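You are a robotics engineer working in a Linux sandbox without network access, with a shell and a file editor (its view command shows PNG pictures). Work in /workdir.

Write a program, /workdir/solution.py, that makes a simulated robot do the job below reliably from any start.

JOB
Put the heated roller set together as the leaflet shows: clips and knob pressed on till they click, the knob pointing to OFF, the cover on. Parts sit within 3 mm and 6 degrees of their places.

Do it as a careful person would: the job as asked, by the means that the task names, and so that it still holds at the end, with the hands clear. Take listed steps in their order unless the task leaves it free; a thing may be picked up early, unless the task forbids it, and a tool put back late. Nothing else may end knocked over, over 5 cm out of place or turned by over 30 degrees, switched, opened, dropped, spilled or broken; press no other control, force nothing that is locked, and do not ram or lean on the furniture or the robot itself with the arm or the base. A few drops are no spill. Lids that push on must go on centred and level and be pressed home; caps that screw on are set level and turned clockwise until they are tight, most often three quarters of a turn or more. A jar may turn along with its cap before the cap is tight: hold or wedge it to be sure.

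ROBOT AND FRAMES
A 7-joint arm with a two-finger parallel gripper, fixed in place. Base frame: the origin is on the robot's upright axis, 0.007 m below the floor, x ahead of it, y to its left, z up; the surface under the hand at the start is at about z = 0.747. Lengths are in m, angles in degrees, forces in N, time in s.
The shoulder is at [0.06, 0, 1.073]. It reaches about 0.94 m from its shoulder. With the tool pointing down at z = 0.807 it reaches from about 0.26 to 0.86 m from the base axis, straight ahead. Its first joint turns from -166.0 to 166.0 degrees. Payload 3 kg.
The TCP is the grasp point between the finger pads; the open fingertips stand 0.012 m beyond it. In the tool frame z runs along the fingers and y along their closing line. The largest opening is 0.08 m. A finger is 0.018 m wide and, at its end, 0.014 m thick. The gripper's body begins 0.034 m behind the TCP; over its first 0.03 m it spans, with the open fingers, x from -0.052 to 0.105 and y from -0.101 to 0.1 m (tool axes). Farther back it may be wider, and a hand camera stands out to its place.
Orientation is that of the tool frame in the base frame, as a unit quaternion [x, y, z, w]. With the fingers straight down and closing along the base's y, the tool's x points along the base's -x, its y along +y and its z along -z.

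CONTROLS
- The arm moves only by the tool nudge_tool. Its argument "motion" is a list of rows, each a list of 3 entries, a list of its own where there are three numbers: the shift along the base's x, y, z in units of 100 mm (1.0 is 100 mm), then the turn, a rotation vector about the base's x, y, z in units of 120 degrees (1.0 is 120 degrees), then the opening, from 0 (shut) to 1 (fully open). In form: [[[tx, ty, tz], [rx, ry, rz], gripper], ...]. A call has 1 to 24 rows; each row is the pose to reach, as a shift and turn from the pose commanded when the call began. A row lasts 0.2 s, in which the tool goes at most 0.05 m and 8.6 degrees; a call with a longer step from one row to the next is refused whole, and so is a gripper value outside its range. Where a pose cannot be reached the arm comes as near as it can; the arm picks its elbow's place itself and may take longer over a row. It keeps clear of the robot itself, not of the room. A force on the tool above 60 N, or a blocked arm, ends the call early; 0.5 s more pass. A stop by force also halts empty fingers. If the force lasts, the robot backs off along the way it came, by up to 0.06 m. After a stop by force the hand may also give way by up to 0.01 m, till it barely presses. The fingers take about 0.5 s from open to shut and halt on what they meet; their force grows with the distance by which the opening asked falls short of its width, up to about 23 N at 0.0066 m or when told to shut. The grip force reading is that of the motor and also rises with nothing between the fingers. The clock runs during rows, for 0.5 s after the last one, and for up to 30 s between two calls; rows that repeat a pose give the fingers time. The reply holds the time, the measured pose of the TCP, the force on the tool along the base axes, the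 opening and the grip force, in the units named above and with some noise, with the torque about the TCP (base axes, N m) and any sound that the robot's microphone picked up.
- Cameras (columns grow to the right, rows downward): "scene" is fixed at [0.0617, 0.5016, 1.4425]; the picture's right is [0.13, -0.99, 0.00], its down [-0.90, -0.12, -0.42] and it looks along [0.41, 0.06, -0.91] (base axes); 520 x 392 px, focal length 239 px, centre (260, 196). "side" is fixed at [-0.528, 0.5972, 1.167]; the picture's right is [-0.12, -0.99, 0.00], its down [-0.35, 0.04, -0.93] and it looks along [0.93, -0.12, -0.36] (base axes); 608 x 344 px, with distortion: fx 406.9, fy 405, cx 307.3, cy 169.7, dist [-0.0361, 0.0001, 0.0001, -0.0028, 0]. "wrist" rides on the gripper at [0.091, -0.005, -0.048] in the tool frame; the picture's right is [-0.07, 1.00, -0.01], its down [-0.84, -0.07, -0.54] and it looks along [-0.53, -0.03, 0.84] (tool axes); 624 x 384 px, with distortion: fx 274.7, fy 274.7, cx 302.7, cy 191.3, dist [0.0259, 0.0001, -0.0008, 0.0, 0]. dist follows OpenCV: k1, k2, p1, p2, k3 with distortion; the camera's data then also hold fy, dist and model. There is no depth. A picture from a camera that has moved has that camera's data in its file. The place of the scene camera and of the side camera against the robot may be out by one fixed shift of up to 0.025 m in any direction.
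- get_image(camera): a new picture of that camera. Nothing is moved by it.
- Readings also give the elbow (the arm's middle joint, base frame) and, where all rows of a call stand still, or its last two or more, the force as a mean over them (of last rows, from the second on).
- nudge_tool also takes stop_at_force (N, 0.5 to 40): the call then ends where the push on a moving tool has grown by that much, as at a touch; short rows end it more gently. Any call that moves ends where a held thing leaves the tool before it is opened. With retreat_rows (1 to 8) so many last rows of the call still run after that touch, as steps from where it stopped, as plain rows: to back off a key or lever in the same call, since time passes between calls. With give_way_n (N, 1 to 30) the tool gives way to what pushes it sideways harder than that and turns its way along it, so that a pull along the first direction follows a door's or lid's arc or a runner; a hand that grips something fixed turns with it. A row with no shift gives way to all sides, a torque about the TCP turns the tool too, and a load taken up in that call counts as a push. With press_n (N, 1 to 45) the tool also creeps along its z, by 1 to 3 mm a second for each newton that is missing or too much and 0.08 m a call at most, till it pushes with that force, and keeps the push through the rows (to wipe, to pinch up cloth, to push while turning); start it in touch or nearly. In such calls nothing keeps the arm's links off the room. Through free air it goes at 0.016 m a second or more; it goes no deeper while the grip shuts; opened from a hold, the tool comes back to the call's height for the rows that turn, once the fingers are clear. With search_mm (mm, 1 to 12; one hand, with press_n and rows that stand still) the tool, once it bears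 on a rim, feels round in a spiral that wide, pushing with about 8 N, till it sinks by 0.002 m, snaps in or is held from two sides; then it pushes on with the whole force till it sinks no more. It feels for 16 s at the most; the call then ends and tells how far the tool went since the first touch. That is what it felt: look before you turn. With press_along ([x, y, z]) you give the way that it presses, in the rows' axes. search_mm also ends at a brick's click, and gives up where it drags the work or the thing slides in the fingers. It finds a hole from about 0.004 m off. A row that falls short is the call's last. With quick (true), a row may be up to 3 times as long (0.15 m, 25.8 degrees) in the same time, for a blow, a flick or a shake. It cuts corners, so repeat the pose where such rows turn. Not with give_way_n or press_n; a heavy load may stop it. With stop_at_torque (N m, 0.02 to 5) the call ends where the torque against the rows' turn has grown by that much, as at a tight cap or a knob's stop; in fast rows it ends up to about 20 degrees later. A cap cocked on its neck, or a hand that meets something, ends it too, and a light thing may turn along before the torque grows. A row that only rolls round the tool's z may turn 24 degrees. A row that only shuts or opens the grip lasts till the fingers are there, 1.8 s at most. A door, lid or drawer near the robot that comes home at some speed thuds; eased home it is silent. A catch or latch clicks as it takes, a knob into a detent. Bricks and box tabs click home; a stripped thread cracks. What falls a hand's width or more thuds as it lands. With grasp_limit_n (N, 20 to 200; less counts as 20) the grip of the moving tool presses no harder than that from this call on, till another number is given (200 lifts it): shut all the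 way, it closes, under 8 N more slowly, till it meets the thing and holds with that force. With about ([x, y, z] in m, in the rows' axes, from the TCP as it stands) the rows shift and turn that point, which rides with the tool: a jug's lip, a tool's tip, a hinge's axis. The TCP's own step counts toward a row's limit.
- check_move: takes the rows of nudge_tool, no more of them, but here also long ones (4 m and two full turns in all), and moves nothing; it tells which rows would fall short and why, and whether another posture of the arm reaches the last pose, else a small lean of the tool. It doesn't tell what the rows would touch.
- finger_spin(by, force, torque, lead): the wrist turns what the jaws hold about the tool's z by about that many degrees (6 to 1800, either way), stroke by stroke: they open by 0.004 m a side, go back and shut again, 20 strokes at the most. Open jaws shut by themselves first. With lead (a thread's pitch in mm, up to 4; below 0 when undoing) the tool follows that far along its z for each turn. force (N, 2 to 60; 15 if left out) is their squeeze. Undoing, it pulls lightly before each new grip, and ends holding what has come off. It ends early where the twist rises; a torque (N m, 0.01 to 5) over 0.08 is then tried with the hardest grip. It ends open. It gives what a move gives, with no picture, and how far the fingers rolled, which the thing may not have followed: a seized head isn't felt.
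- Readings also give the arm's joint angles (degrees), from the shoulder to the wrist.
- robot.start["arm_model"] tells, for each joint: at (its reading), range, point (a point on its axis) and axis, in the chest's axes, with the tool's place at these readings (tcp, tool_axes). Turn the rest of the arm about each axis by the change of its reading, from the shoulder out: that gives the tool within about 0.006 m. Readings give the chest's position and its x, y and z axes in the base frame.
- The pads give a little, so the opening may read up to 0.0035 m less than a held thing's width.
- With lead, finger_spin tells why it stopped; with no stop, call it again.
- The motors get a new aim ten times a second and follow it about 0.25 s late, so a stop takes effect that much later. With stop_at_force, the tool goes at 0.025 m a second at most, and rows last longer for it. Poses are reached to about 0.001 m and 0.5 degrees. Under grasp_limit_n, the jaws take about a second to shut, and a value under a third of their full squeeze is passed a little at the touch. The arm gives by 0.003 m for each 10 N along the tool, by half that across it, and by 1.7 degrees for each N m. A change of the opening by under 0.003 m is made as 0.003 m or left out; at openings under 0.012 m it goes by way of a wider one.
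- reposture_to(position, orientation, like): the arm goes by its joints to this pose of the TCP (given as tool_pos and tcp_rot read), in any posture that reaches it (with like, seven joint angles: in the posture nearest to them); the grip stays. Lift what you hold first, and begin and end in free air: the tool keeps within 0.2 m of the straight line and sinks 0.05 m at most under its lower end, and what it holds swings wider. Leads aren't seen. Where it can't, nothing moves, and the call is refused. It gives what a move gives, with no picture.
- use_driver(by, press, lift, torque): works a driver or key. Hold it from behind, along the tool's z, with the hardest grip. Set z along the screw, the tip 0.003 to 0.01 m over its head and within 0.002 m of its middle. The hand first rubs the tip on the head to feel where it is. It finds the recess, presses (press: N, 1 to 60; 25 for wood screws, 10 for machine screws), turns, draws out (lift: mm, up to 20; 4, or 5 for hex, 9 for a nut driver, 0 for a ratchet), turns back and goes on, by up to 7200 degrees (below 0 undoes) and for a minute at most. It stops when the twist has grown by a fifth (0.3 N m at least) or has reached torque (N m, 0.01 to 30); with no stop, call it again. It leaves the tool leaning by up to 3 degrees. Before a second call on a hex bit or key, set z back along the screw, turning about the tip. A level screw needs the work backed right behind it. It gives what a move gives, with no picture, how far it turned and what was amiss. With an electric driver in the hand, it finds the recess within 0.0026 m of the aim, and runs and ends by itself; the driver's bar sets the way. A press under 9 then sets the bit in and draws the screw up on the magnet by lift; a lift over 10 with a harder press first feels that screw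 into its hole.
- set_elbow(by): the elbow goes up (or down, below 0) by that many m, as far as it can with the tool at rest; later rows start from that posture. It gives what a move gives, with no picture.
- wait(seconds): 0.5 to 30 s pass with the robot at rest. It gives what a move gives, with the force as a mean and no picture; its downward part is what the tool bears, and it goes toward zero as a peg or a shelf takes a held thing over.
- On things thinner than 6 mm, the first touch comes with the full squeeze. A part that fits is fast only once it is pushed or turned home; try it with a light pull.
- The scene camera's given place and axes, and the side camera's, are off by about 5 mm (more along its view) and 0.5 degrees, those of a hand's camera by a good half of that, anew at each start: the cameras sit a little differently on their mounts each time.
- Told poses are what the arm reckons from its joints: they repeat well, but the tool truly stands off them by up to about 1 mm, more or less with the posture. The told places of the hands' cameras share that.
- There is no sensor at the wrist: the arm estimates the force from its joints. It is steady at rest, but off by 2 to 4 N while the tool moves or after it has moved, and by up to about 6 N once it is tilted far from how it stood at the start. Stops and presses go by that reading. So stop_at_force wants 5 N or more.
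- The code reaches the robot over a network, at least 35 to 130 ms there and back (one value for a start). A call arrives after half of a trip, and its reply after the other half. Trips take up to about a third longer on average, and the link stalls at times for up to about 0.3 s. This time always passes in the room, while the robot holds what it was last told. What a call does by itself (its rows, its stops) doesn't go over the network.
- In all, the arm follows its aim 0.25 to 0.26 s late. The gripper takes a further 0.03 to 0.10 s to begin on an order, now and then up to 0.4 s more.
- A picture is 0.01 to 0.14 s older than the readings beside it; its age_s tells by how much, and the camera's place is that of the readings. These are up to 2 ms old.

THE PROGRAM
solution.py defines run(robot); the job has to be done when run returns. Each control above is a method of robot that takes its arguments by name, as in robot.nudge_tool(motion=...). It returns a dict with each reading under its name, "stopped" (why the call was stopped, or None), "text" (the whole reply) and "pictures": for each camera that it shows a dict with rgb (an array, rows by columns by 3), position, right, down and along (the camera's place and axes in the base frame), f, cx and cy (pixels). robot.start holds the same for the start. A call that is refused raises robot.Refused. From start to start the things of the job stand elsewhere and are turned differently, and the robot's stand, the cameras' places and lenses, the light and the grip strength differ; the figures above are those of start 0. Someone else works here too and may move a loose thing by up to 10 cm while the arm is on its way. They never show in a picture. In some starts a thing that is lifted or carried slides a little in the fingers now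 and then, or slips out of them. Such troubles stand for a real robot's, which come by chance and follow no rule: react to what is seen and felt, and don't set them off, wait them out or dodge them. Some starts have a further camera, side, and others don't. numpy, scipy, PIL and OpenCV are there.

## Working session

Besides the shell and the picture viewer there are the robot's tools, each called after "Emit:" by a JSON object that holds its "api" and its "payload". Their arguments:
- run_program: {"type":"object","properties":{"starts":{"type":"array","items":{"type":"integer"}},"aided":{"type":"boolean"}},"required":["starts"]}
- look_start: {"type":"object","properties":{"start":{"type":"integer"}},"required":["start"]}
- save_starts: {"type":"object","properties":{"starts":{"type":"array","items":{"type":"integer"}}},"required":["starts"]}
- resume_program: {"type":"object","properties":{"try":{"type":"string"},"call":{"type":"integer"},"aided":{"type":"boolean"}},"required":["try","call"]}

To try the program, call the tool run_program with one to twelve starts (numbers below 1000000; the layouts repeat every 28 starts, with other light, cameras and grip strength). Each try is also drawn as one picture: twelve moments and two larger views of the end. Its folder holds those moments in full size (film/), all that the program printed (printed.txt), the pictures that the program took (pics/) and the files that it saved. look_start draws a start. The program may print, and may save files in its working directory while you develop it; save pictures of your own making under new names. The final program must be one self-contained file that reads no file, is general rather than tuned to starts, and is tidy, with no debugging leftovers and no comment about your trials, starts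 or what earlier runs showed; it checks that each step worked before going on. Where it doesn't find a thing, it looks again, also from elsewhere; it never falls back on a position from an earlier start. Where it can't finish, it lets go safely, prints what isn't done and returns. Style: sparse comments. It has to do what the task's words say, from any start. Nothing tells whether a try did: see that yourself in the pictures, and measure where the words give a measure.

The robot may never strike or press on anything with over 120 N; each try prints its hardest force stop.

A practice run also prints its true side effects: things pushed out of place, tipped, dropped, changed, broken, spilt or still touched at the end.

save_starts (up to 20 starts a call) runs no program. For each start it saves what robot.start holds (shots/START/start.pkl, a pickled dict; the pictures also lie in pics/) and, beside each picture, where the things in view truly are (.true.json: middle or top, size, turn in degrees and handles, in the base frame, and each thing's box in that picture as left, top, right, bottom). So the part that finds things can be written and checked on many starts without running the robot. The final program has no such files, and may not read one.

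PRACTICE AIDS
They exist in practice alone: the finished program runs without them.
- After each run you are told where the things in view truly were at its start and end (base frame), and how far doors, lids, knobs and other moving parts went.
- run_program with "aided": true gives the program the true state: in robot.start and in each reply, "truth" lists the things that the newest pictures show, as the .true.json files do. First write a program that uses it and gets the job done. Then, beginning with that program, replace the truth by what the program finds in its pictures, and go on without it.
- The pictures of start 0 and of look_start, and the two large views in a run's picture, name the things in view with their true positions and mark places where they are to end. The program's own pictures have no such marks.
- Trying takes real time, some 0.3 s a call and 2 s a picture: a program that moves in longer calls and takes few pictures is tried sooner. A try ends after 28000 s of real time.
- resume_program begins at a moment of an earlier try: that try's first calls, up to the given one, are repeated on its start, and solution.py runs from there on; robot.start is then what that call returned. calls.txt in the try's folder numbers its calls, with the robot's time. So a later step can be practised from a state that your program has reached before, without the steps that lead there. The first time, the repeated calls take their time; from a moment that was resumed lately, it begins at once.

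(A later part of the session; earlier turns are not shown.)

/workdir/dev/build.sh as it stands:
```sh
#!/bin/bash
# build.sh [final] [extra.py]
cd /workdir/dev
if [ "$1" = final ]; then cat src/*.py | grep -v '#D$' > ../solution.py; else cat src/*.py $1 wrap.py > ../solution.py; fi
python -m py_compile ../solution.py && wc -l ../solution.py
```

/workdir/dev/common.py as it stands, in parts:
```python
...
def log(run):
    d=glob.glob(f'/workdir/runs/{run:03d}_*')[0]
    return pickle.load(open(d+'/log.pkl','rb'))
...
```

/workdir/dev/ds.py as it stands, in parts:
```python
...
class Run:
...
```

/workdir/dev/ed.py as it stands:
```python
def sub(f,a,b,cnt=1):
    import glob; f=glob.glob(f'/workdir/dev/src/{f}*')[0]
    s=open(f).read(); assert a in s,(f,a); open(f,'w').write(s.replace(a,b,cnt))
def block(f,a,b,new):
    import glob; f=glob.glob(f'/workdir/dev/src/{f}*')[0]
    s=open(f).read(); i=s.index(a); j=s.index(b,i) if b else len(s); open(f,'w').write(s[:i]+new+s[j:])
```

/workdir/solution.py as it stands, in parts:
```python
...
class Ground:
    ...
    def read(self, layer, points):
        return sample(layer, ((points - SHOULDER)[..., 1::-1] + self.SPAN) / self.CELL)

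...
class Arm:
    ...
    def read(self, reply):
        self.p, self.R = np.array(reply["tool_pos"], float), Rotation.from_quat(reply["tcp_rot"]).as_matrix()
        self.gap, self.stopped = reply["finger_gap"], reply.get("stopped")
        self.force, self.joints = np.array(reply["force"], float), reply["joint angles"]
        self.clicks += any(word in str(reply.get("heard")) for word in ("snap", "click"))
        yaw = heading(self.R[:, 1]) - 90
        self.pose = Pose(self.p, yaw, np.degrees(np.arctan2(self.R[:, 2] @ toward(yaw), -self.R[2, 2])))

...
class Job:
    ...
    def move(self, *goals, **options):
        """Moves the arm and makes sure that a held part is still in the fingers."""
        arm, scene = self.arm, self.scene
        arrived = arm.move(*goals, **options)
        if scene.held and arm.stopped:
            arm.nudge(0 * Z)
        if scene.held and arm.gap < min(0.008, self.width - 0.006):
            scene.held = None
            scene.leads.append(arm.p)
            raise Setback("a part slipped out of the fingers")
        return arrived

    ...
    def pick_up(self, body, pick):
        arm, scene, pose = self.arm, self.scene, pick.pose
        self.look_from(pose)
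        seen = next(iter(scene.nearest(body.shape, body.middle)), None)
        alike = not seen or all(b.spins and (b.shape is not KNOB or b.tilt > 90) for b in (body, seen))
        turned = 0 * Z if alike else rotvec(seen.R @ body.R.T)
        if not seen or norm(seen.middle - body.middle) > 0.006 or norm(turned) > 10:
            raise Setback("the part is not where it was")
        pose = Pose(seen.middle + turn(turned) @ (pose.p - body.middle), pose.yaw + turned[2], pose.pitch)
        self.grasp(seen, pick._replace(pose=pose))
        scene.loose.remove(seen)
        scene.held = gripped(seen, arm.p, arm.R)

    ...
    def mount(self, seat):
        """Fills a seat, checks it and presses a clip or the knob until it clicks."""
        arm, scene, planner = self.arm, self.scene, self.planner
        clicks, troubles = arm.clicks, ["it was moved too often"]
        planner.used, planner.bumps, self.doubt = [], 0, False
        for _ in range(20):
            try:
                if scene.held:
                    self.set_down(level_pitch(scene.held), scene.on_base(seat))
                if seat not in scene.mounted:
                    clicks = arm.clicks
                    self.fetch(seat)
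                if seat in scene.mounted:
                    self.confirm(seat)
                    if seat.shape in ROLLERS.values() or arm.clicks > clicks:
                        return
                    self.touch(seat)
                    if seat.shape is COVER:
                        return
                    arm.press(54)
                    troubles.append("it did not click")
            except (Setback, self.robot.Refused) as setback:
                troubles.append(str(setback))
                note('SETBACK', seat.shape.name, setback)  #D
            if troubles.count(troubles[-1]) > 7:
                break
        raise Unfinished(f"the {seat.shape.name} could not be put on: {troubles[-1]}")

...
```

Emit:
{"api": "run_program", "payload": {"starts": [1,6,11,13,22,26], "aided": true}}

```text
start 1: the program ran to its end; ended at 834 s after 501 calls; force stops 0; side effects: none; picture: runs/022_start1/film.png
truly, at the start (base frame, m): plum roller base middle [0.428, 0.421, 0.776], turned -33.0 degrees; pink set roller middle [0.412, 0.759, 0.768], turned 25.0 degrees; blue set roller middle [0.174, 0.425, 0.768], turned -64.0 degrees; pink set roller middle [0.469, 0.571, 0.768], turned -16.0 degrees; pink set roller middle [0.222, 0.727, 0.768], turned 117.0 degrees; yellow set roller middle [0.175, 0.574, 0.768], turned 102.0 degrees; blue set roller middle [0.564, 0.486, 0.768], turned -16.0 degrees; yellow set roller middle [0.314, 0.314, 0.768], turned 152.0 degrees; blue set roller middle [0.219, 0.476, 0.768], turned -164.0 degrees; yellow set roller middle [0.389, 0.636, 0.768], turned 178.0 degrees; clear roller cover middle [0.736, 0.002, 0.786], turned -85.0 degrees; teal claw clip middle [0.438, 0.226, 0.748],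 turned -148.0 degrees; teal claw clip middle [0.556, 0.063, 0.748], turned -129.0 degrees; teal claw clip middle [0.468, 0.119, 0.748], turned -100.0 degrees; teal claw clip middle [0.602, 0.301, 0.748], turned -152.0 degrees; cream heat knob middle [0.267, 0.302, 0.746], turned -120.0 degrees
truly, at the end (base frame, m): plum roller base middle [0.428, 0.421, 0.776], turned -33.0 degrees; pink set roller middle [0.479, 0.449, 0.803], turned 81.0 degrees; blue set roller middle [0.389, 0.444, 0.803], turned -68.0 degrees; pink set roller middle [0.525, 0.419, 0.803], turned -39.0 degrees; pink set roller middle [0.387, 0.509, 0.803], turned 99.0 degrees; yellow set roller middle [0.352, 0.469, 0.803], turned 8.0 degrees; blue set roller middle [0.432, 0.479, 0.803], turned -109.0 degrees; yellow set roller middle [0.501, 0.371, 0.803], turned 178.0 degrees; blue set roller middle [0.464, 0.395, 0.803], turned 162.0 degrees; yellow set roller middle [0.426, 0.419, 0.803], turned 115.0 degrees; clear roller cover middle [0.441, 0.442, 0.814], turned -33.0 degrees; teal claw clip middle [0.421, 0.348, 0.783], turned 147.0 degrees; teal claw clip middle [0.316, 0.417, 0.783], turned 147.0 degrees; teal claw clip middle [0.351, 0.394, 0.783], turned 145.0 degrees; teal claw clip middle [0.386, 0.371, 0.783], turned -32.0 degrees; cream heat knob middle [0.47, 0.319, 0.776], turned -33.0 degrees
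The roller set is put together.

start 6: the program ran to its end; ended at 734 s after 456 calls; force stops 1, the hardest at 63 N; side effects: none; picture: runs/022_start6/film.png
truly, at the start (base frame, m): plum roller base middle [0.544, 0.378, 0.785], turned 150.0 degrees; pink set roller middle [0.127, 0.695, 0.777], turned -29.0 degrees; blue set roller middle [0.113, 0.623, 0.777], turned 27.0 degrees; pink set roller middle [0.251, 0.492, 0.777], turned -9.0 degrees; pink set roller middle [0.184, 0.552, 0.777], turned 3.0 degrees; yellow set roller middle [0.304, 0.575, 0.777], turned 27.0 degrees; blue set roller middle [0.239, 0.626, 0.777], turned 77.0 degrees; yellow set roller middle [0.367, 0.269, 0.777], turned 119.0 degrees; blue set roller middle [0.256, 0.691, 0.777], turned -48.0 degrees; yellow set roller middle [0.3, 0.823, 0.777], turned -94.0 degrees; clear roller cover middle [0.722, 0.105, 0.795], turned 116.0 degrees; teal claw clip middle [0.469, 0.068, 0.758], turned -31.0 degrees; teal claw clip middle [0.482, 0.214, 0.758], turned -77.0 degrees; teal claw clip middle [0.614, -0.065, 0.758], turned 90.0 degrees; teal claw clip middle [0.419, 0.192, 0.758], turned 107.0 degrees; cream heat knob middle [0.346, 0.332, 0.756], turned 67.0 degrees
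truly, at the end (base frame, m): plum roller base middle [0.544, 0.379, 0.785], turned 150.0 degrees; pink set roller middle [0.448, 0.376, 0.812], turned -30.0 degrees; blue set roller middle [0.542, 0.321, 0.812], turned -62.0 degrees; pink set roller middle [0.589, 0.294, 0.812], turned -82.0 degrees; pink set roller middle [0.495, 0.348, 0.812], turned -27.0 degrees; yellow set roller middle [0.545, 0.381, 0.812], turned -64.0 degrees; blue set roller middle [0.583, 0.358, 0.812], turned 46.0 degrees; yellow set roller middle [0.622, 0.335, 0.812], turned 73.0 degrees; blue set roller middle [0.507, 0.402, 0.812], turned -77.0 degrees; yellow set roller middle [0.468, 0.424, 0.812], turned 131.0 degrees; clear roller cover middle [0.532, 0.358, 0.823], turned 149.0 degrees; teal claw clip middle [0.583, 0.43, 0.792], turned 150.0 degrees; teal claw clip middle [0.654, 0.388, 0.792], turned -31.0 degrees; teal claw clip middle [0.547, 0.451, 0.792], turned -31.0 degrees; teal claw clip middle [0.619, 0.409, 0.792], turned -30.0 degrees; cream heat knob middle [0.498, 0.478, 0.786], turned 150.0 degrees
The roller set is put together.

start 11: the program ran to its end; ended at 798 s after 508 calls; force stops 0; side effects: none; picture: runs/022_start11/film.png
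truly, at the start (base frame, m): plum roller base middle [0.543, 0.375, 0.77], turned -34.0 degrees; pink set roller middle [0.061, 0.526, 0.762], turned 176.0 degrees; blue set roller middle [0.484, 0.728, 0.762], turned 10.0 degrees; pink set roller middle [0.374, 0.54, 0.762], turned 22.0 degrees; pink set roller middle [0.292, 0.37, 0.762], turned 6.0 degrees; yellow set roller middle [0.464, 0.248, 0.762], turned 33.0 degrees; blue set roller middle [0.35, 0.642, 0.762], turned -59.0 degrees; yellow set roller middle [0.385, 0.445, 0.762], turned 50.0 degrees; blue set roller middle [0.305, 0.514, 0.762], turned 87.0 degrees; yellow set roller middle [0.529, 0.564, 0.762], turned -49.0 degrees; clear roller cover middle [0.767, 0.123, 0.781], turned 127.0 degrees; teal claw clip middle [0.427, 0.216, 0.741], turned 97.0 degrees; teal claw clip middle [0.667, -0.043, 0.741], turned 31.0 degrees; teal claw clip middle [0.329, 0.299, 0.741], turned 65.0 degrees; teal claw clip middle [0.623, 0.051, 0.741], turned 171.0 degrees; cream heat knob middle [0.56, 0.086, 0.739], turned 110.0 degrees
truly, at the end (base frame, m): plum roller base middle [0.543, 0.375, 0.77], turned -34.0 degrees; pink set roller middle [0.502, 0.468, 0.799], turned 143.0 degrees; blue set roller middle [0.503, 0.399, 0.799], turned 7.0 degrees; pink set roller middle [0.645, 0.371, 0.799], turned -11.0 degrees; pink set roller middle [0.597, 0.404, 0.799], turned -164.0 degrees; yellow set roller middle [0.621, 0.321, 0.799], turned 88.0 degrees; blue set roller middle [0.582, 0.347, 0.799], turned -92.0 degrees; yellow set roller middle [0.542, 0.373, 0.799], turned -29.0 degrees; blue set roller middle [0.55, 0.436, 0.799], turned 7.0 degrees; yellow set roller middle [0.464, 0.425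, 0.799], turned -67.0 degrees; clear roller cover middle [0.559, 0.396, 0.811], turned 146.0 degrees; teal claw clip middle [0.536, 0.298, 0.778], turned -34.0 degrees; teal claw clip middle [0.426, 0.371, 0.778], turned 147.0 degrees; teal claw clip middle [0.499, 0.323, 0.778], turned -33.0 degrees; teal claw clip middle [0.463, 0.347, 0.778], turned -33.0 degrees; cream heat knob middle [0.587, 0.267, 0.771], turned -33.0 degrees
The roller set is put together.

start 13: the program ran to its end; ended at 753 s after 475 calls; force stops 0; side effects: none; picture: runs/022_start13/film.png
truly, at the start (base frame, m): plum roller base middle [0.544, 0.295, 0.788], turned 138.0 degrees; pink set roller middle [0.499, 0.502, 0.78], turned -23.0 degrees; blue set roller middle [0.226, 0.663, 0.78], turned -78.0 degrees; pink set roller middle [0.428, 0.646, 0.78], turned 167.0 degrees; pink set roller middle [0.269, 0.397, 0.78], turned -172.0 degrees; yellow set roller middle [0.229, 0.556, 0.78], turned -15.0 degrees; blue set roller middle [0.396, 0.549, 0.78], turned -116.0 degrees; yellow set roller middle [0.458, 0.436, 0.78], turned -45.0 degrees; blue set roller middle [0.29, 0.566, 0.78], turned -176.0 degrees; yellow set roller middle [0.539, 0.554, 0.78], turned -62.0 degrees; clear roller cover middle [0.796, 0.053, 0.799], turned -40.0 degrees; teal claw clip middle [0.58, 0.096, 0.76], turned -140.0 degrees; teal claw clip middle [0.595, -0.052, 0.76], turned 74.0 degrees; teal claw clip middle [0.642, -0.143, 0.76], turned -43.0 degrees; teal claw clip middle [0.464, 0.176, 0.76], turned -82.0 degrees; cream heat knob middle [0.357, 0.279, 0.758], turned -179.0 degrees
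truly, at the end (base frame, m): plum roller base middle [0.544, 0.295, 0.788], turned 138.0 degrees; pink set roller middle [0.573, 0.2, 0.816], turned -45.0 degrees; blue set roller middle [0.53, 0.237, 0.816], turned -165.0 degrees; pink set roller middle [0.446, 0.313, 0.816], turned -174.0 degrees; pink set roller middle [0.488, 0.275, 0.816], turned 160.0 degrees; yellow set roller middle [0.477, 0.358, 0.816], turned -12.0 degrees; blue set roller middle [0.579, 0.266, 0.816], turned -144.0 degrees; yellow set roller middle [0.614, 0.235, 0.816], turned -102.0 degrees; blue set roller middle [0.511, 0.327, 0.816], turned 173.0 degrees; yellow set roller middle [0.545, 0.297, 0.816], turned -149.0 degrees; clear roller cover middle [0.528, 0.276, 0.828], turned -42.0 degrees; teal claw clip middle [0.626, 0.311, 0.796], turned 138.0 degrees; teal claw clip middle [0.594, 0.339, 0.796], turned 138.0 degrees; teal claw clip middle [0.562, 0.368, 0.796], turned -41.0 degrees; teal claw clip middle [0.658, 0.282, 0.796], turned -41.0 degrees; cream heat knob middle [0.517, 0.406, 0.789], turned 139.0 degrees
The roller set is put together.

start 22: the program ran to its end; ended at 754 s after 508 calls; force stops 0; side effects: none; picture: runs/022_start22/film.png
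truly, at the start (base frame, m): plum roller base middle [0.555, 0.396, 0.771], turned 79.0 degrees; pink set roller middle [0.019, 0.634, 0.764], turned 48.0 degrees; blue set roller middle [0.198, 0.653, 0.764], turned 10.0 degrees; pink set roller middle [0.454, 0.616, 0.764], turned -119.0 degrees; pink set roller middle [0.195, 0.844, 0.764], turned 53.0 degrees; yellow set roller middle [0.238, 0.726, 0.764], turned 78.0 degrees; blue set roller middle [0.209, 0.518, 0.764], turned 74.0 degrees; yellow set roller middle [0.27, 0.359, 0.764], turned 27.0 degrees; blue set roller middle [0.106, 0.541, 0.764], turned 137.0 degrees; yellow set roller middle [0.449, 0.198, 0.764], turned 106.0 degrees; clear roller cover middle [0.811, 0.199, 0.781], turned -100.0 degrees; teal claw clip middle [0.323, 0.307, 0.744], turned 19.0 degrees; teal claw clip middle [0.367, 0.204, 0.744], turned -113.0 degrees; teal claw clip middle [0.616, 0.09, 0.744], turned -146.0 degrees; teal claw clip middle [0.706, 0.015, 0.744], turned 65.0 degrees; cream heat knob middle [0.52, 0.129, 0.742], turned -54.0 degrees
truly, at the end (base frame, m): plum roller base middle [0.553, 0.395, 0.771], turned 79.0 degrees; pink set roller middle [0.488, 0.326, 0.798], turned -39.0 degrees; blue set roller middle [0.546, 0.352, 0.798], turned -16.0 degrees; pink set roller middle [0.519, 0.485, 0.798], turned -131.0 degrees; pink set roller middle [0.509, 0.431, 0.798], turned 26.0 degrees; yellow set roller middle [0.537, 0.309, 0.798], turned 112.0 degrees; blue set roller middle [0.563, 0.437, 0.798], turned -26.0 degrees; yellow set roller middle [0.555, 0.394, 0.798], turned 61.0 degrees; blue set roller middle [0.498, 0.378, 0.798], turned -146.0 degrees; yellow set roller middle [0.572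, 0.48, 0.798], turned 95.0 degrees; clear roller cover middle [0.529, 0.4, 0.809], turned -101.0 degrees; teal claw clip middle [0.605, 0.335, 0.779], turned 78.0 degrees; teal claw clip middle [0.621, 0.416, 0.779], turned 79.0 degrees; teal claw clip middle [0.613, 0.375, 0.779], turned 80.0 degrees; teal claw clip middle [0.597, 0.295, 0.779], turned 79.0 degrees; cream heat knob middle [0.631, 0.471, 0.772], turned 77.0 degrees
The roller set is put together.

start 26: the program ran to its end; ended at 932 s after 533 calls; force stops 0; side effects: none; picture: runs/022_start26/film.png
truly, at the start (base frame, m): plum roller base middle [0.483, 0.354, 0.767], turned -46.0 degrees; pink set roller middle [0.319, 0.318, 0.76], turned 46.0 degrees; blue set roller middle [0.197, 0.514, 0.76], turned -108.0 degrees; pink set roller middle [0.08, 0.552, 0.76], turned -149.0 degrees; pink set roller middle [0.254, 0.457, 0.76], turned -71.0 degrees; yellow set roller middle [0.349, 0.212, 0.76], turned -125.0 degrees; blue set roller middle [0.236, 0.275, 0.76], turned -142.0 degrees; yellow set roller middle [0.309, 0.561, 0.76], turned 65.0 degrees; blue set roller middle [0.373, 0.752, 0.76], turned -112.0 degrees; yellow set roller middle [0.295, 0.265, 0.76], turned 168.0 degrees; clear roller cover middle [0.756, 0.034, 0.777], turned -106.0 degrees; teal claw clip middle [0.442, 0.158, 0.74], turned -25.0 degrees; teal claw clip middle [0.469, 0.002, 0.74], turned -92.0 degrees; teal claw clip middle [0.641, 0.185, 0.74], turned 111.0 degrees; teal claw clip middle [0.376, 0.256, 0.74], turned 113.0 degrees; cream heat knob middle [0.485, 0.106, 0.738], turned -58.0 degrees
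truly, at the end (base frame, m): plum roller base middle [0.483, 0.354, 0.767], turned -46.0 degrees; pink set roller middle [0.575, 0.331, 0.794], turned 5.0 degrees; blue set roller middle [0.512, 0.321, 0.794], turned -154.0 degrees; pink set roller middle [0.462, 0.448, 0.794], turned 179.0 degrees; pink set roller middle [0.538, 0.369, 0.794], turned -73.0 degrees; yellow set roller middle [0.542, 0.289, 0.794], turned -96.0 degrees; blue set roller middle [0.5, 0.408, 0.794], turned -99.0 degrees; yellow set roller middle [0.481, 0.353, 0.794], turned -41.0 degrees; blue set roller middle [0.451, 0.385, 0.794], turned -127.0 degrees; yellow set roller middle [0.421, 0.416, 0.794], turned 92.0 degrees; clear roller cover middle [0.5, 0.371, 0.805], turned -46.0 degrees; teal claw clip middle [0.374, 0.375, 0.775], turned 133.0 degrees; teal claw clip middle [0.403, 0.345, 0.775], turned -47.0 degrees; teal claw clip middle [0.432, 0.315, 0.775], turned 134.0 degrees; teal claw clip middle [0.46, 0.286, 0.775], turned 134.0 degrees; cream heat knob middle [0.501, 0.247, 0.768], turned -47.0 degrees
The roller set is put together.
```

```bash
cd /workdir/dev; ./build.sh final; python chk.py 022; grep -c SHIFTED ../runs/022_*/notes.txt | sed 's/.*start//' | tr '\n' ' '; echo; python - <<'EOF'
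from ds import *
for name in ['022_start6']:
    r=Run(name)
    for k,(n,a,o) in enumerate(r.log):
        if o.get('stopped') and 'limit' in str(o['stopped']):
            for j in range(k-2,k+2):
                n,a,o=r.log[j]
                if n=='nudge_tool': print(name,j+1,len(a['motion']),np.round(a['motion'][-1][0],3),round(a['motion'][-1][2],2),{q:a[q] for q in a if q!='motion'},o['tool_pos'],o['force'],o['finger_gap'],str(o['stopped'])[:70],o.get('heard'))
            print(r.log[k][2]['text'][:700])
EOF
for d in ../runs/022_*; do echo "$(basename $d): $(grep -E 'SETBACK|felt' $d/notes.txt | sed -E 's/felt.*/felt/; s/SETBACK //; s/the part is not where it was/moved/; s/a part slipped out of the fingers/DROP/' | tr '\n' ';')"; done
```

```text
1693 ../solution.py
1 15 k0.946 roller xy1.2 z-1.1 t0 | cover xy0.5 z-1.5 a0 t0 | clip xy0.9 z-1.1 a2 t0 | knob xy0.2 z-1.2 a0 t0
11 15 k0.996 roller xy1.5 z-0.6 t0 | cover xy1.6 z-0.6 a0 t0 | clip xy1.4 z-0.5 a1 t0 | knob xy1.5 z-0.2 a1 t0
13 15 k0.973 roller xy1.4 z-0.9 t0 | cover xy0.9 z-0.7 a0 t0 | clip xy0.7 z-0.3 a1 t0 | knob xy1.0 z-0.2 a1 t0
22 15 k0.928 roller xy1.2 z-0.6 t0 | cover xy0.5 z-0.8 a0 t0 | clip xy1.1 z+0.1 a1 t0 | knob xy0.9 z-0.1 a2 t0
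26 15 k0.933 roller xy1.1 z-0.7 t0 | cover xy0.5 z-1.0 a0 t0 | clip xy1.3 z+0.0 a1 t0 | knob xy0.2 z-0.1 a1 t0
6 15 k0.937 roller xy1.8 z-0.8 t0 | cover xy0.2 z-1.2 a1 t0 | clip xy1.3 z-1.0 a1 t0 | knob xy1.1 z-0.1 a0 t0
1/notes.txt:3 11/notes.txt:5 13/notes.txt:3 22/notes.txt:10 26/notes.txt:10 6/notes.txt:5 
022_start6 175 3 [ 0.018 -0.007 -0.427] 0.5 {} [0.3687, 0.2693, 0.8354] [-1.0, 1.2, -0.4] 0.04 None None
022_start6 176 7 [-0.011  0.004 -0.343] 0.5 {'stop_at_force': 8} [0.3668, 0.2702, 0.8013] [0.6, -0.1, 1.2] 0.04 None None
022_start6 177 2 [0. 0. 0.] 0.0 {} [0.3668, 0.2702, 0.8016] [0.6, 0.6, 0.6] 0.0229 stopped in row 1: the force on the tool passed its limit at 63 N (the  None
022_start6 178 6 [0.   0.   1.18] 0.0 {} [0.3672, 0.2703, 0.9205] [-1.6, -0.4, -0.1] 0.0229 None None
time: 318.1
tool_pos: [0.3668, 0.2702, 0.8016]
tcp_rot: [-0.498, 0.867, 0.0, -0.001]
force: [0.6, 0.6, 0.6]
mean force: [-0.11, -0.78, 4.49]
torque: [0.02, 0.16, -0.16]
finger_gap: 0.0229
finger_force: 40.2
joint angles: [70.3, 14.6, -24.0, 152.7, 23.3, 15.2, -35.3]
elbow: [0.143, 0.1321, 1.36]
joints allow a turn about the tool's z of: [180.0, -240.0]
chest position: [0.0, 0.0, 1.073]
chest axes: [[1.0, 0.0, 0.0], [0.0, 1.0, 0.0], [0.0, 0.0, 1.0]]
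stops so far: 1, the hardest at 63 N
stopped in row 1: the force on the tool passed its limit at 63 N (the readings are from after the stop); the commanded pose is now the measured one
022_start1: 57 pink roller the part is not on its seat;309 clip moved;418 clip moved;473 felt;
022_start11: 55 pink roller the part is not on its seat;117 pink roller moved;377 clip moved;422 clip moved;453 knob moved;
022_start13: 55 pink roller the part is not on its seat;423 knob moved;
022_start22: 147 blue roller DROP;316 clip moved;421 clip moved;
022_start26: 57 pink roller the part is not on its seat;447 clip moved;
022_start6: 57 pink roller the part is not on its seat;
```

```bash
cd /workdir/dev; python - <<'EOF'
from ds import *
D=collections.defaultdict(list); P=[]
for d in sorted(glob.glob('/workdir/runs/019_*')+glob.glob('/workdir/runs/02[012]_*')+glob.glob('/workdir/runs/016_*')):
    r=Run(os.path.basename(d)); prev=None; mx=0
    for n,a,o in r.log:
        if n!='nudge_tool': continue
        if prev and len(a['motion'])==2 and a['motion'][-1]==[[0,0,0],[0,0,0],0] and prev['finger_gap']>o['finger_gap']+.003:
            m=o.get('mean force'); D[round(o['finger_gap']*1e3/3)*3].append((m[2] if m else np.nan,(o['tool_pos'][2]-prev['tool_pos'][2])*1e3,bool(o['stopped']),o['finger_force'],o['time']-prev['time']))
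        if o.get('heard') and 'snap' in str(o['heard']) and prev: mx=max(mx,prev['force'][2])
        prev=o
    P.append(round(mx))
for g in sorted(D):
    v=np.array(D[g],float); print(g,len(v),'meanFz',np.nanpercentile(v[:,0],[0,5,50,95,100]).round(1),'dz',np.percentile(v[:,1],[0,50,100]).round(1),'stops',v[v[:,2]>0][:,[0,1,3,4]].round(1).tolist(),'grip',np.percentile(v[:,3],[0,50,100]).round())
print(sorted(P))
EOF
```

```text
0 267 meanFz [-5.5 -2.1 -0.2  1.6  3.2] dz [-1.2  0.   1.1] stops [] grip [14. 32. 51.]
12 20 meanFz [-1.  -0.8  0.1  1.9  2.3] dz [-0.4  0.   0.5] stops [] grip [20. 53. 67.]
15 10 meanFz [-0.8 -0.7  1.1  2.   2.1] dz [-0.1  0.1  1.3] stops [] grip [22. 36. 60.]
18 129 meanFz [-3.  -1.7  0.5  2.2  3.2] dz [-0.4  0.   0.9] stops [] grip [20. 52. 67.]
21 80 meanFz [-1.6 -1.1  0.2  2.4  3. ] dz [-0.7  0.1  0.7] stops [] grip [20. 36. 66.]
24 175 meanFz [-2.6 -1.2  0.5  2.4  4.9] dz [-1.   0.   1.4] stops [[3.8, 1.4, 63.9, 1.1], [4.9, 0.4, 55.0, 1.0], [4.5, 0.3, 40.2, 0.8]] grip [21. 48. 67.]
27 54 meanFz [-1.9 -1.   0.8  2.8  3.7] dz [-0.3  0.   1.4] stops [] grip [21. 40. 66.]
30 286 meanFz [-2.6 -1.3  0.4  2.2  3.1] dz [-0.8  0.   0.6] stops [] grip [21. 48. 68.]
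33 173 meanFz [-3.1 -1.3  0.5  2.4  3.6] dz [-0.5  0.1  1. ] stops [[3.6, 0.2, 53.1, 0.8]] grip [21. 44. 67.]
36 140 meanFz [-2.  -1.3  0.6  2.8  3.6] dz [-0.8  0.   0.8] stops [] grip [21. 48. 68.]
39 12 meanFz [-0.3 -0.3  0.5  2.1  2.1] dz [-0.1  0.   0.1] stops [] grip [25. 45. 67.]
54 1 meanFz [-0.4 -0.4 -0.4 -0.4 -0.4] dz [-0.2 -0.2 -0.2] stops [] grip [52. 52. 52.]
57 34 meanFz [-2.3 -1.2  0.6  2.8  3.7] dz [-0.6  0.   0.2] stops [] grip [23. 53. 67.]
60 11 meanFz [-2.  -1.   0.6  1.8  2.4] dz [-0.2  0.   0.2] stops [] grip [20. 35. 66.]
63 1 meanFz [0.4 0.4 0.4 0.4 0.4] dz [0.1 0.1 0.1] stops [] grip [34. 34. 34.]
[0, 7, 7, 8, 11, 12, 12, 13, 14, 14, 14, 15, 15, 15, 16, 18, 19, 20, 20, 21, 21, 22, 22, 22, 22, 22, 23, 26, 26, 28, 31, 32, 32, 32, 33, 34, 34, 34, 35, 35, 36, 37, 37, 37, 37, 38, 38, 40]
```

```bash
cd /workdir/dev; cat > /tmp/e.py <<'EOF'
from ed import *
sub('70','''                troubles.append(str(setback))
''','''                troubles.append(str(setback))
                print(f"Setback with the {seat.shape.name}: {setback}.")
''')
EOF
PYTHONPATH=. python /tmp/e.py; ./build.sh final; cp -r src src_023; grep -nE 'note\(|keep\(|truth|open\(|pickle|#D|hook' ../solution.py; awk 'length>120' ../solution.py | wc -l; python - <<'EOF'
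import ast,builtins,importlib.util,dis,types
spec=importlib.util.spec_from_file_location('s','/workdir/solution.py'); m=importlib.util.module_from_spec(spec); spec.loader.exec_module(m)
def walk(c):
    for i in dis.get_instructions(c):
        if i.opname=='LOAD_GLOBAL' and not hasattr(m,i.argval) and not hasattr(builtins,i.argval): print('undefined',i.argval,c.co_name)
    for k in c.co_consts:
        if isinstance(k,types.CodeType): walk(k)
walk(compile(open('/workdir/solution.py').read(),'s','exec')); print('ok')
EOF
md5sum ../solution.py
```

```text
1694 ../solution.py
0
ok
4e35d97e77f842e21d035d84cb170e7e  ../solution.py
```

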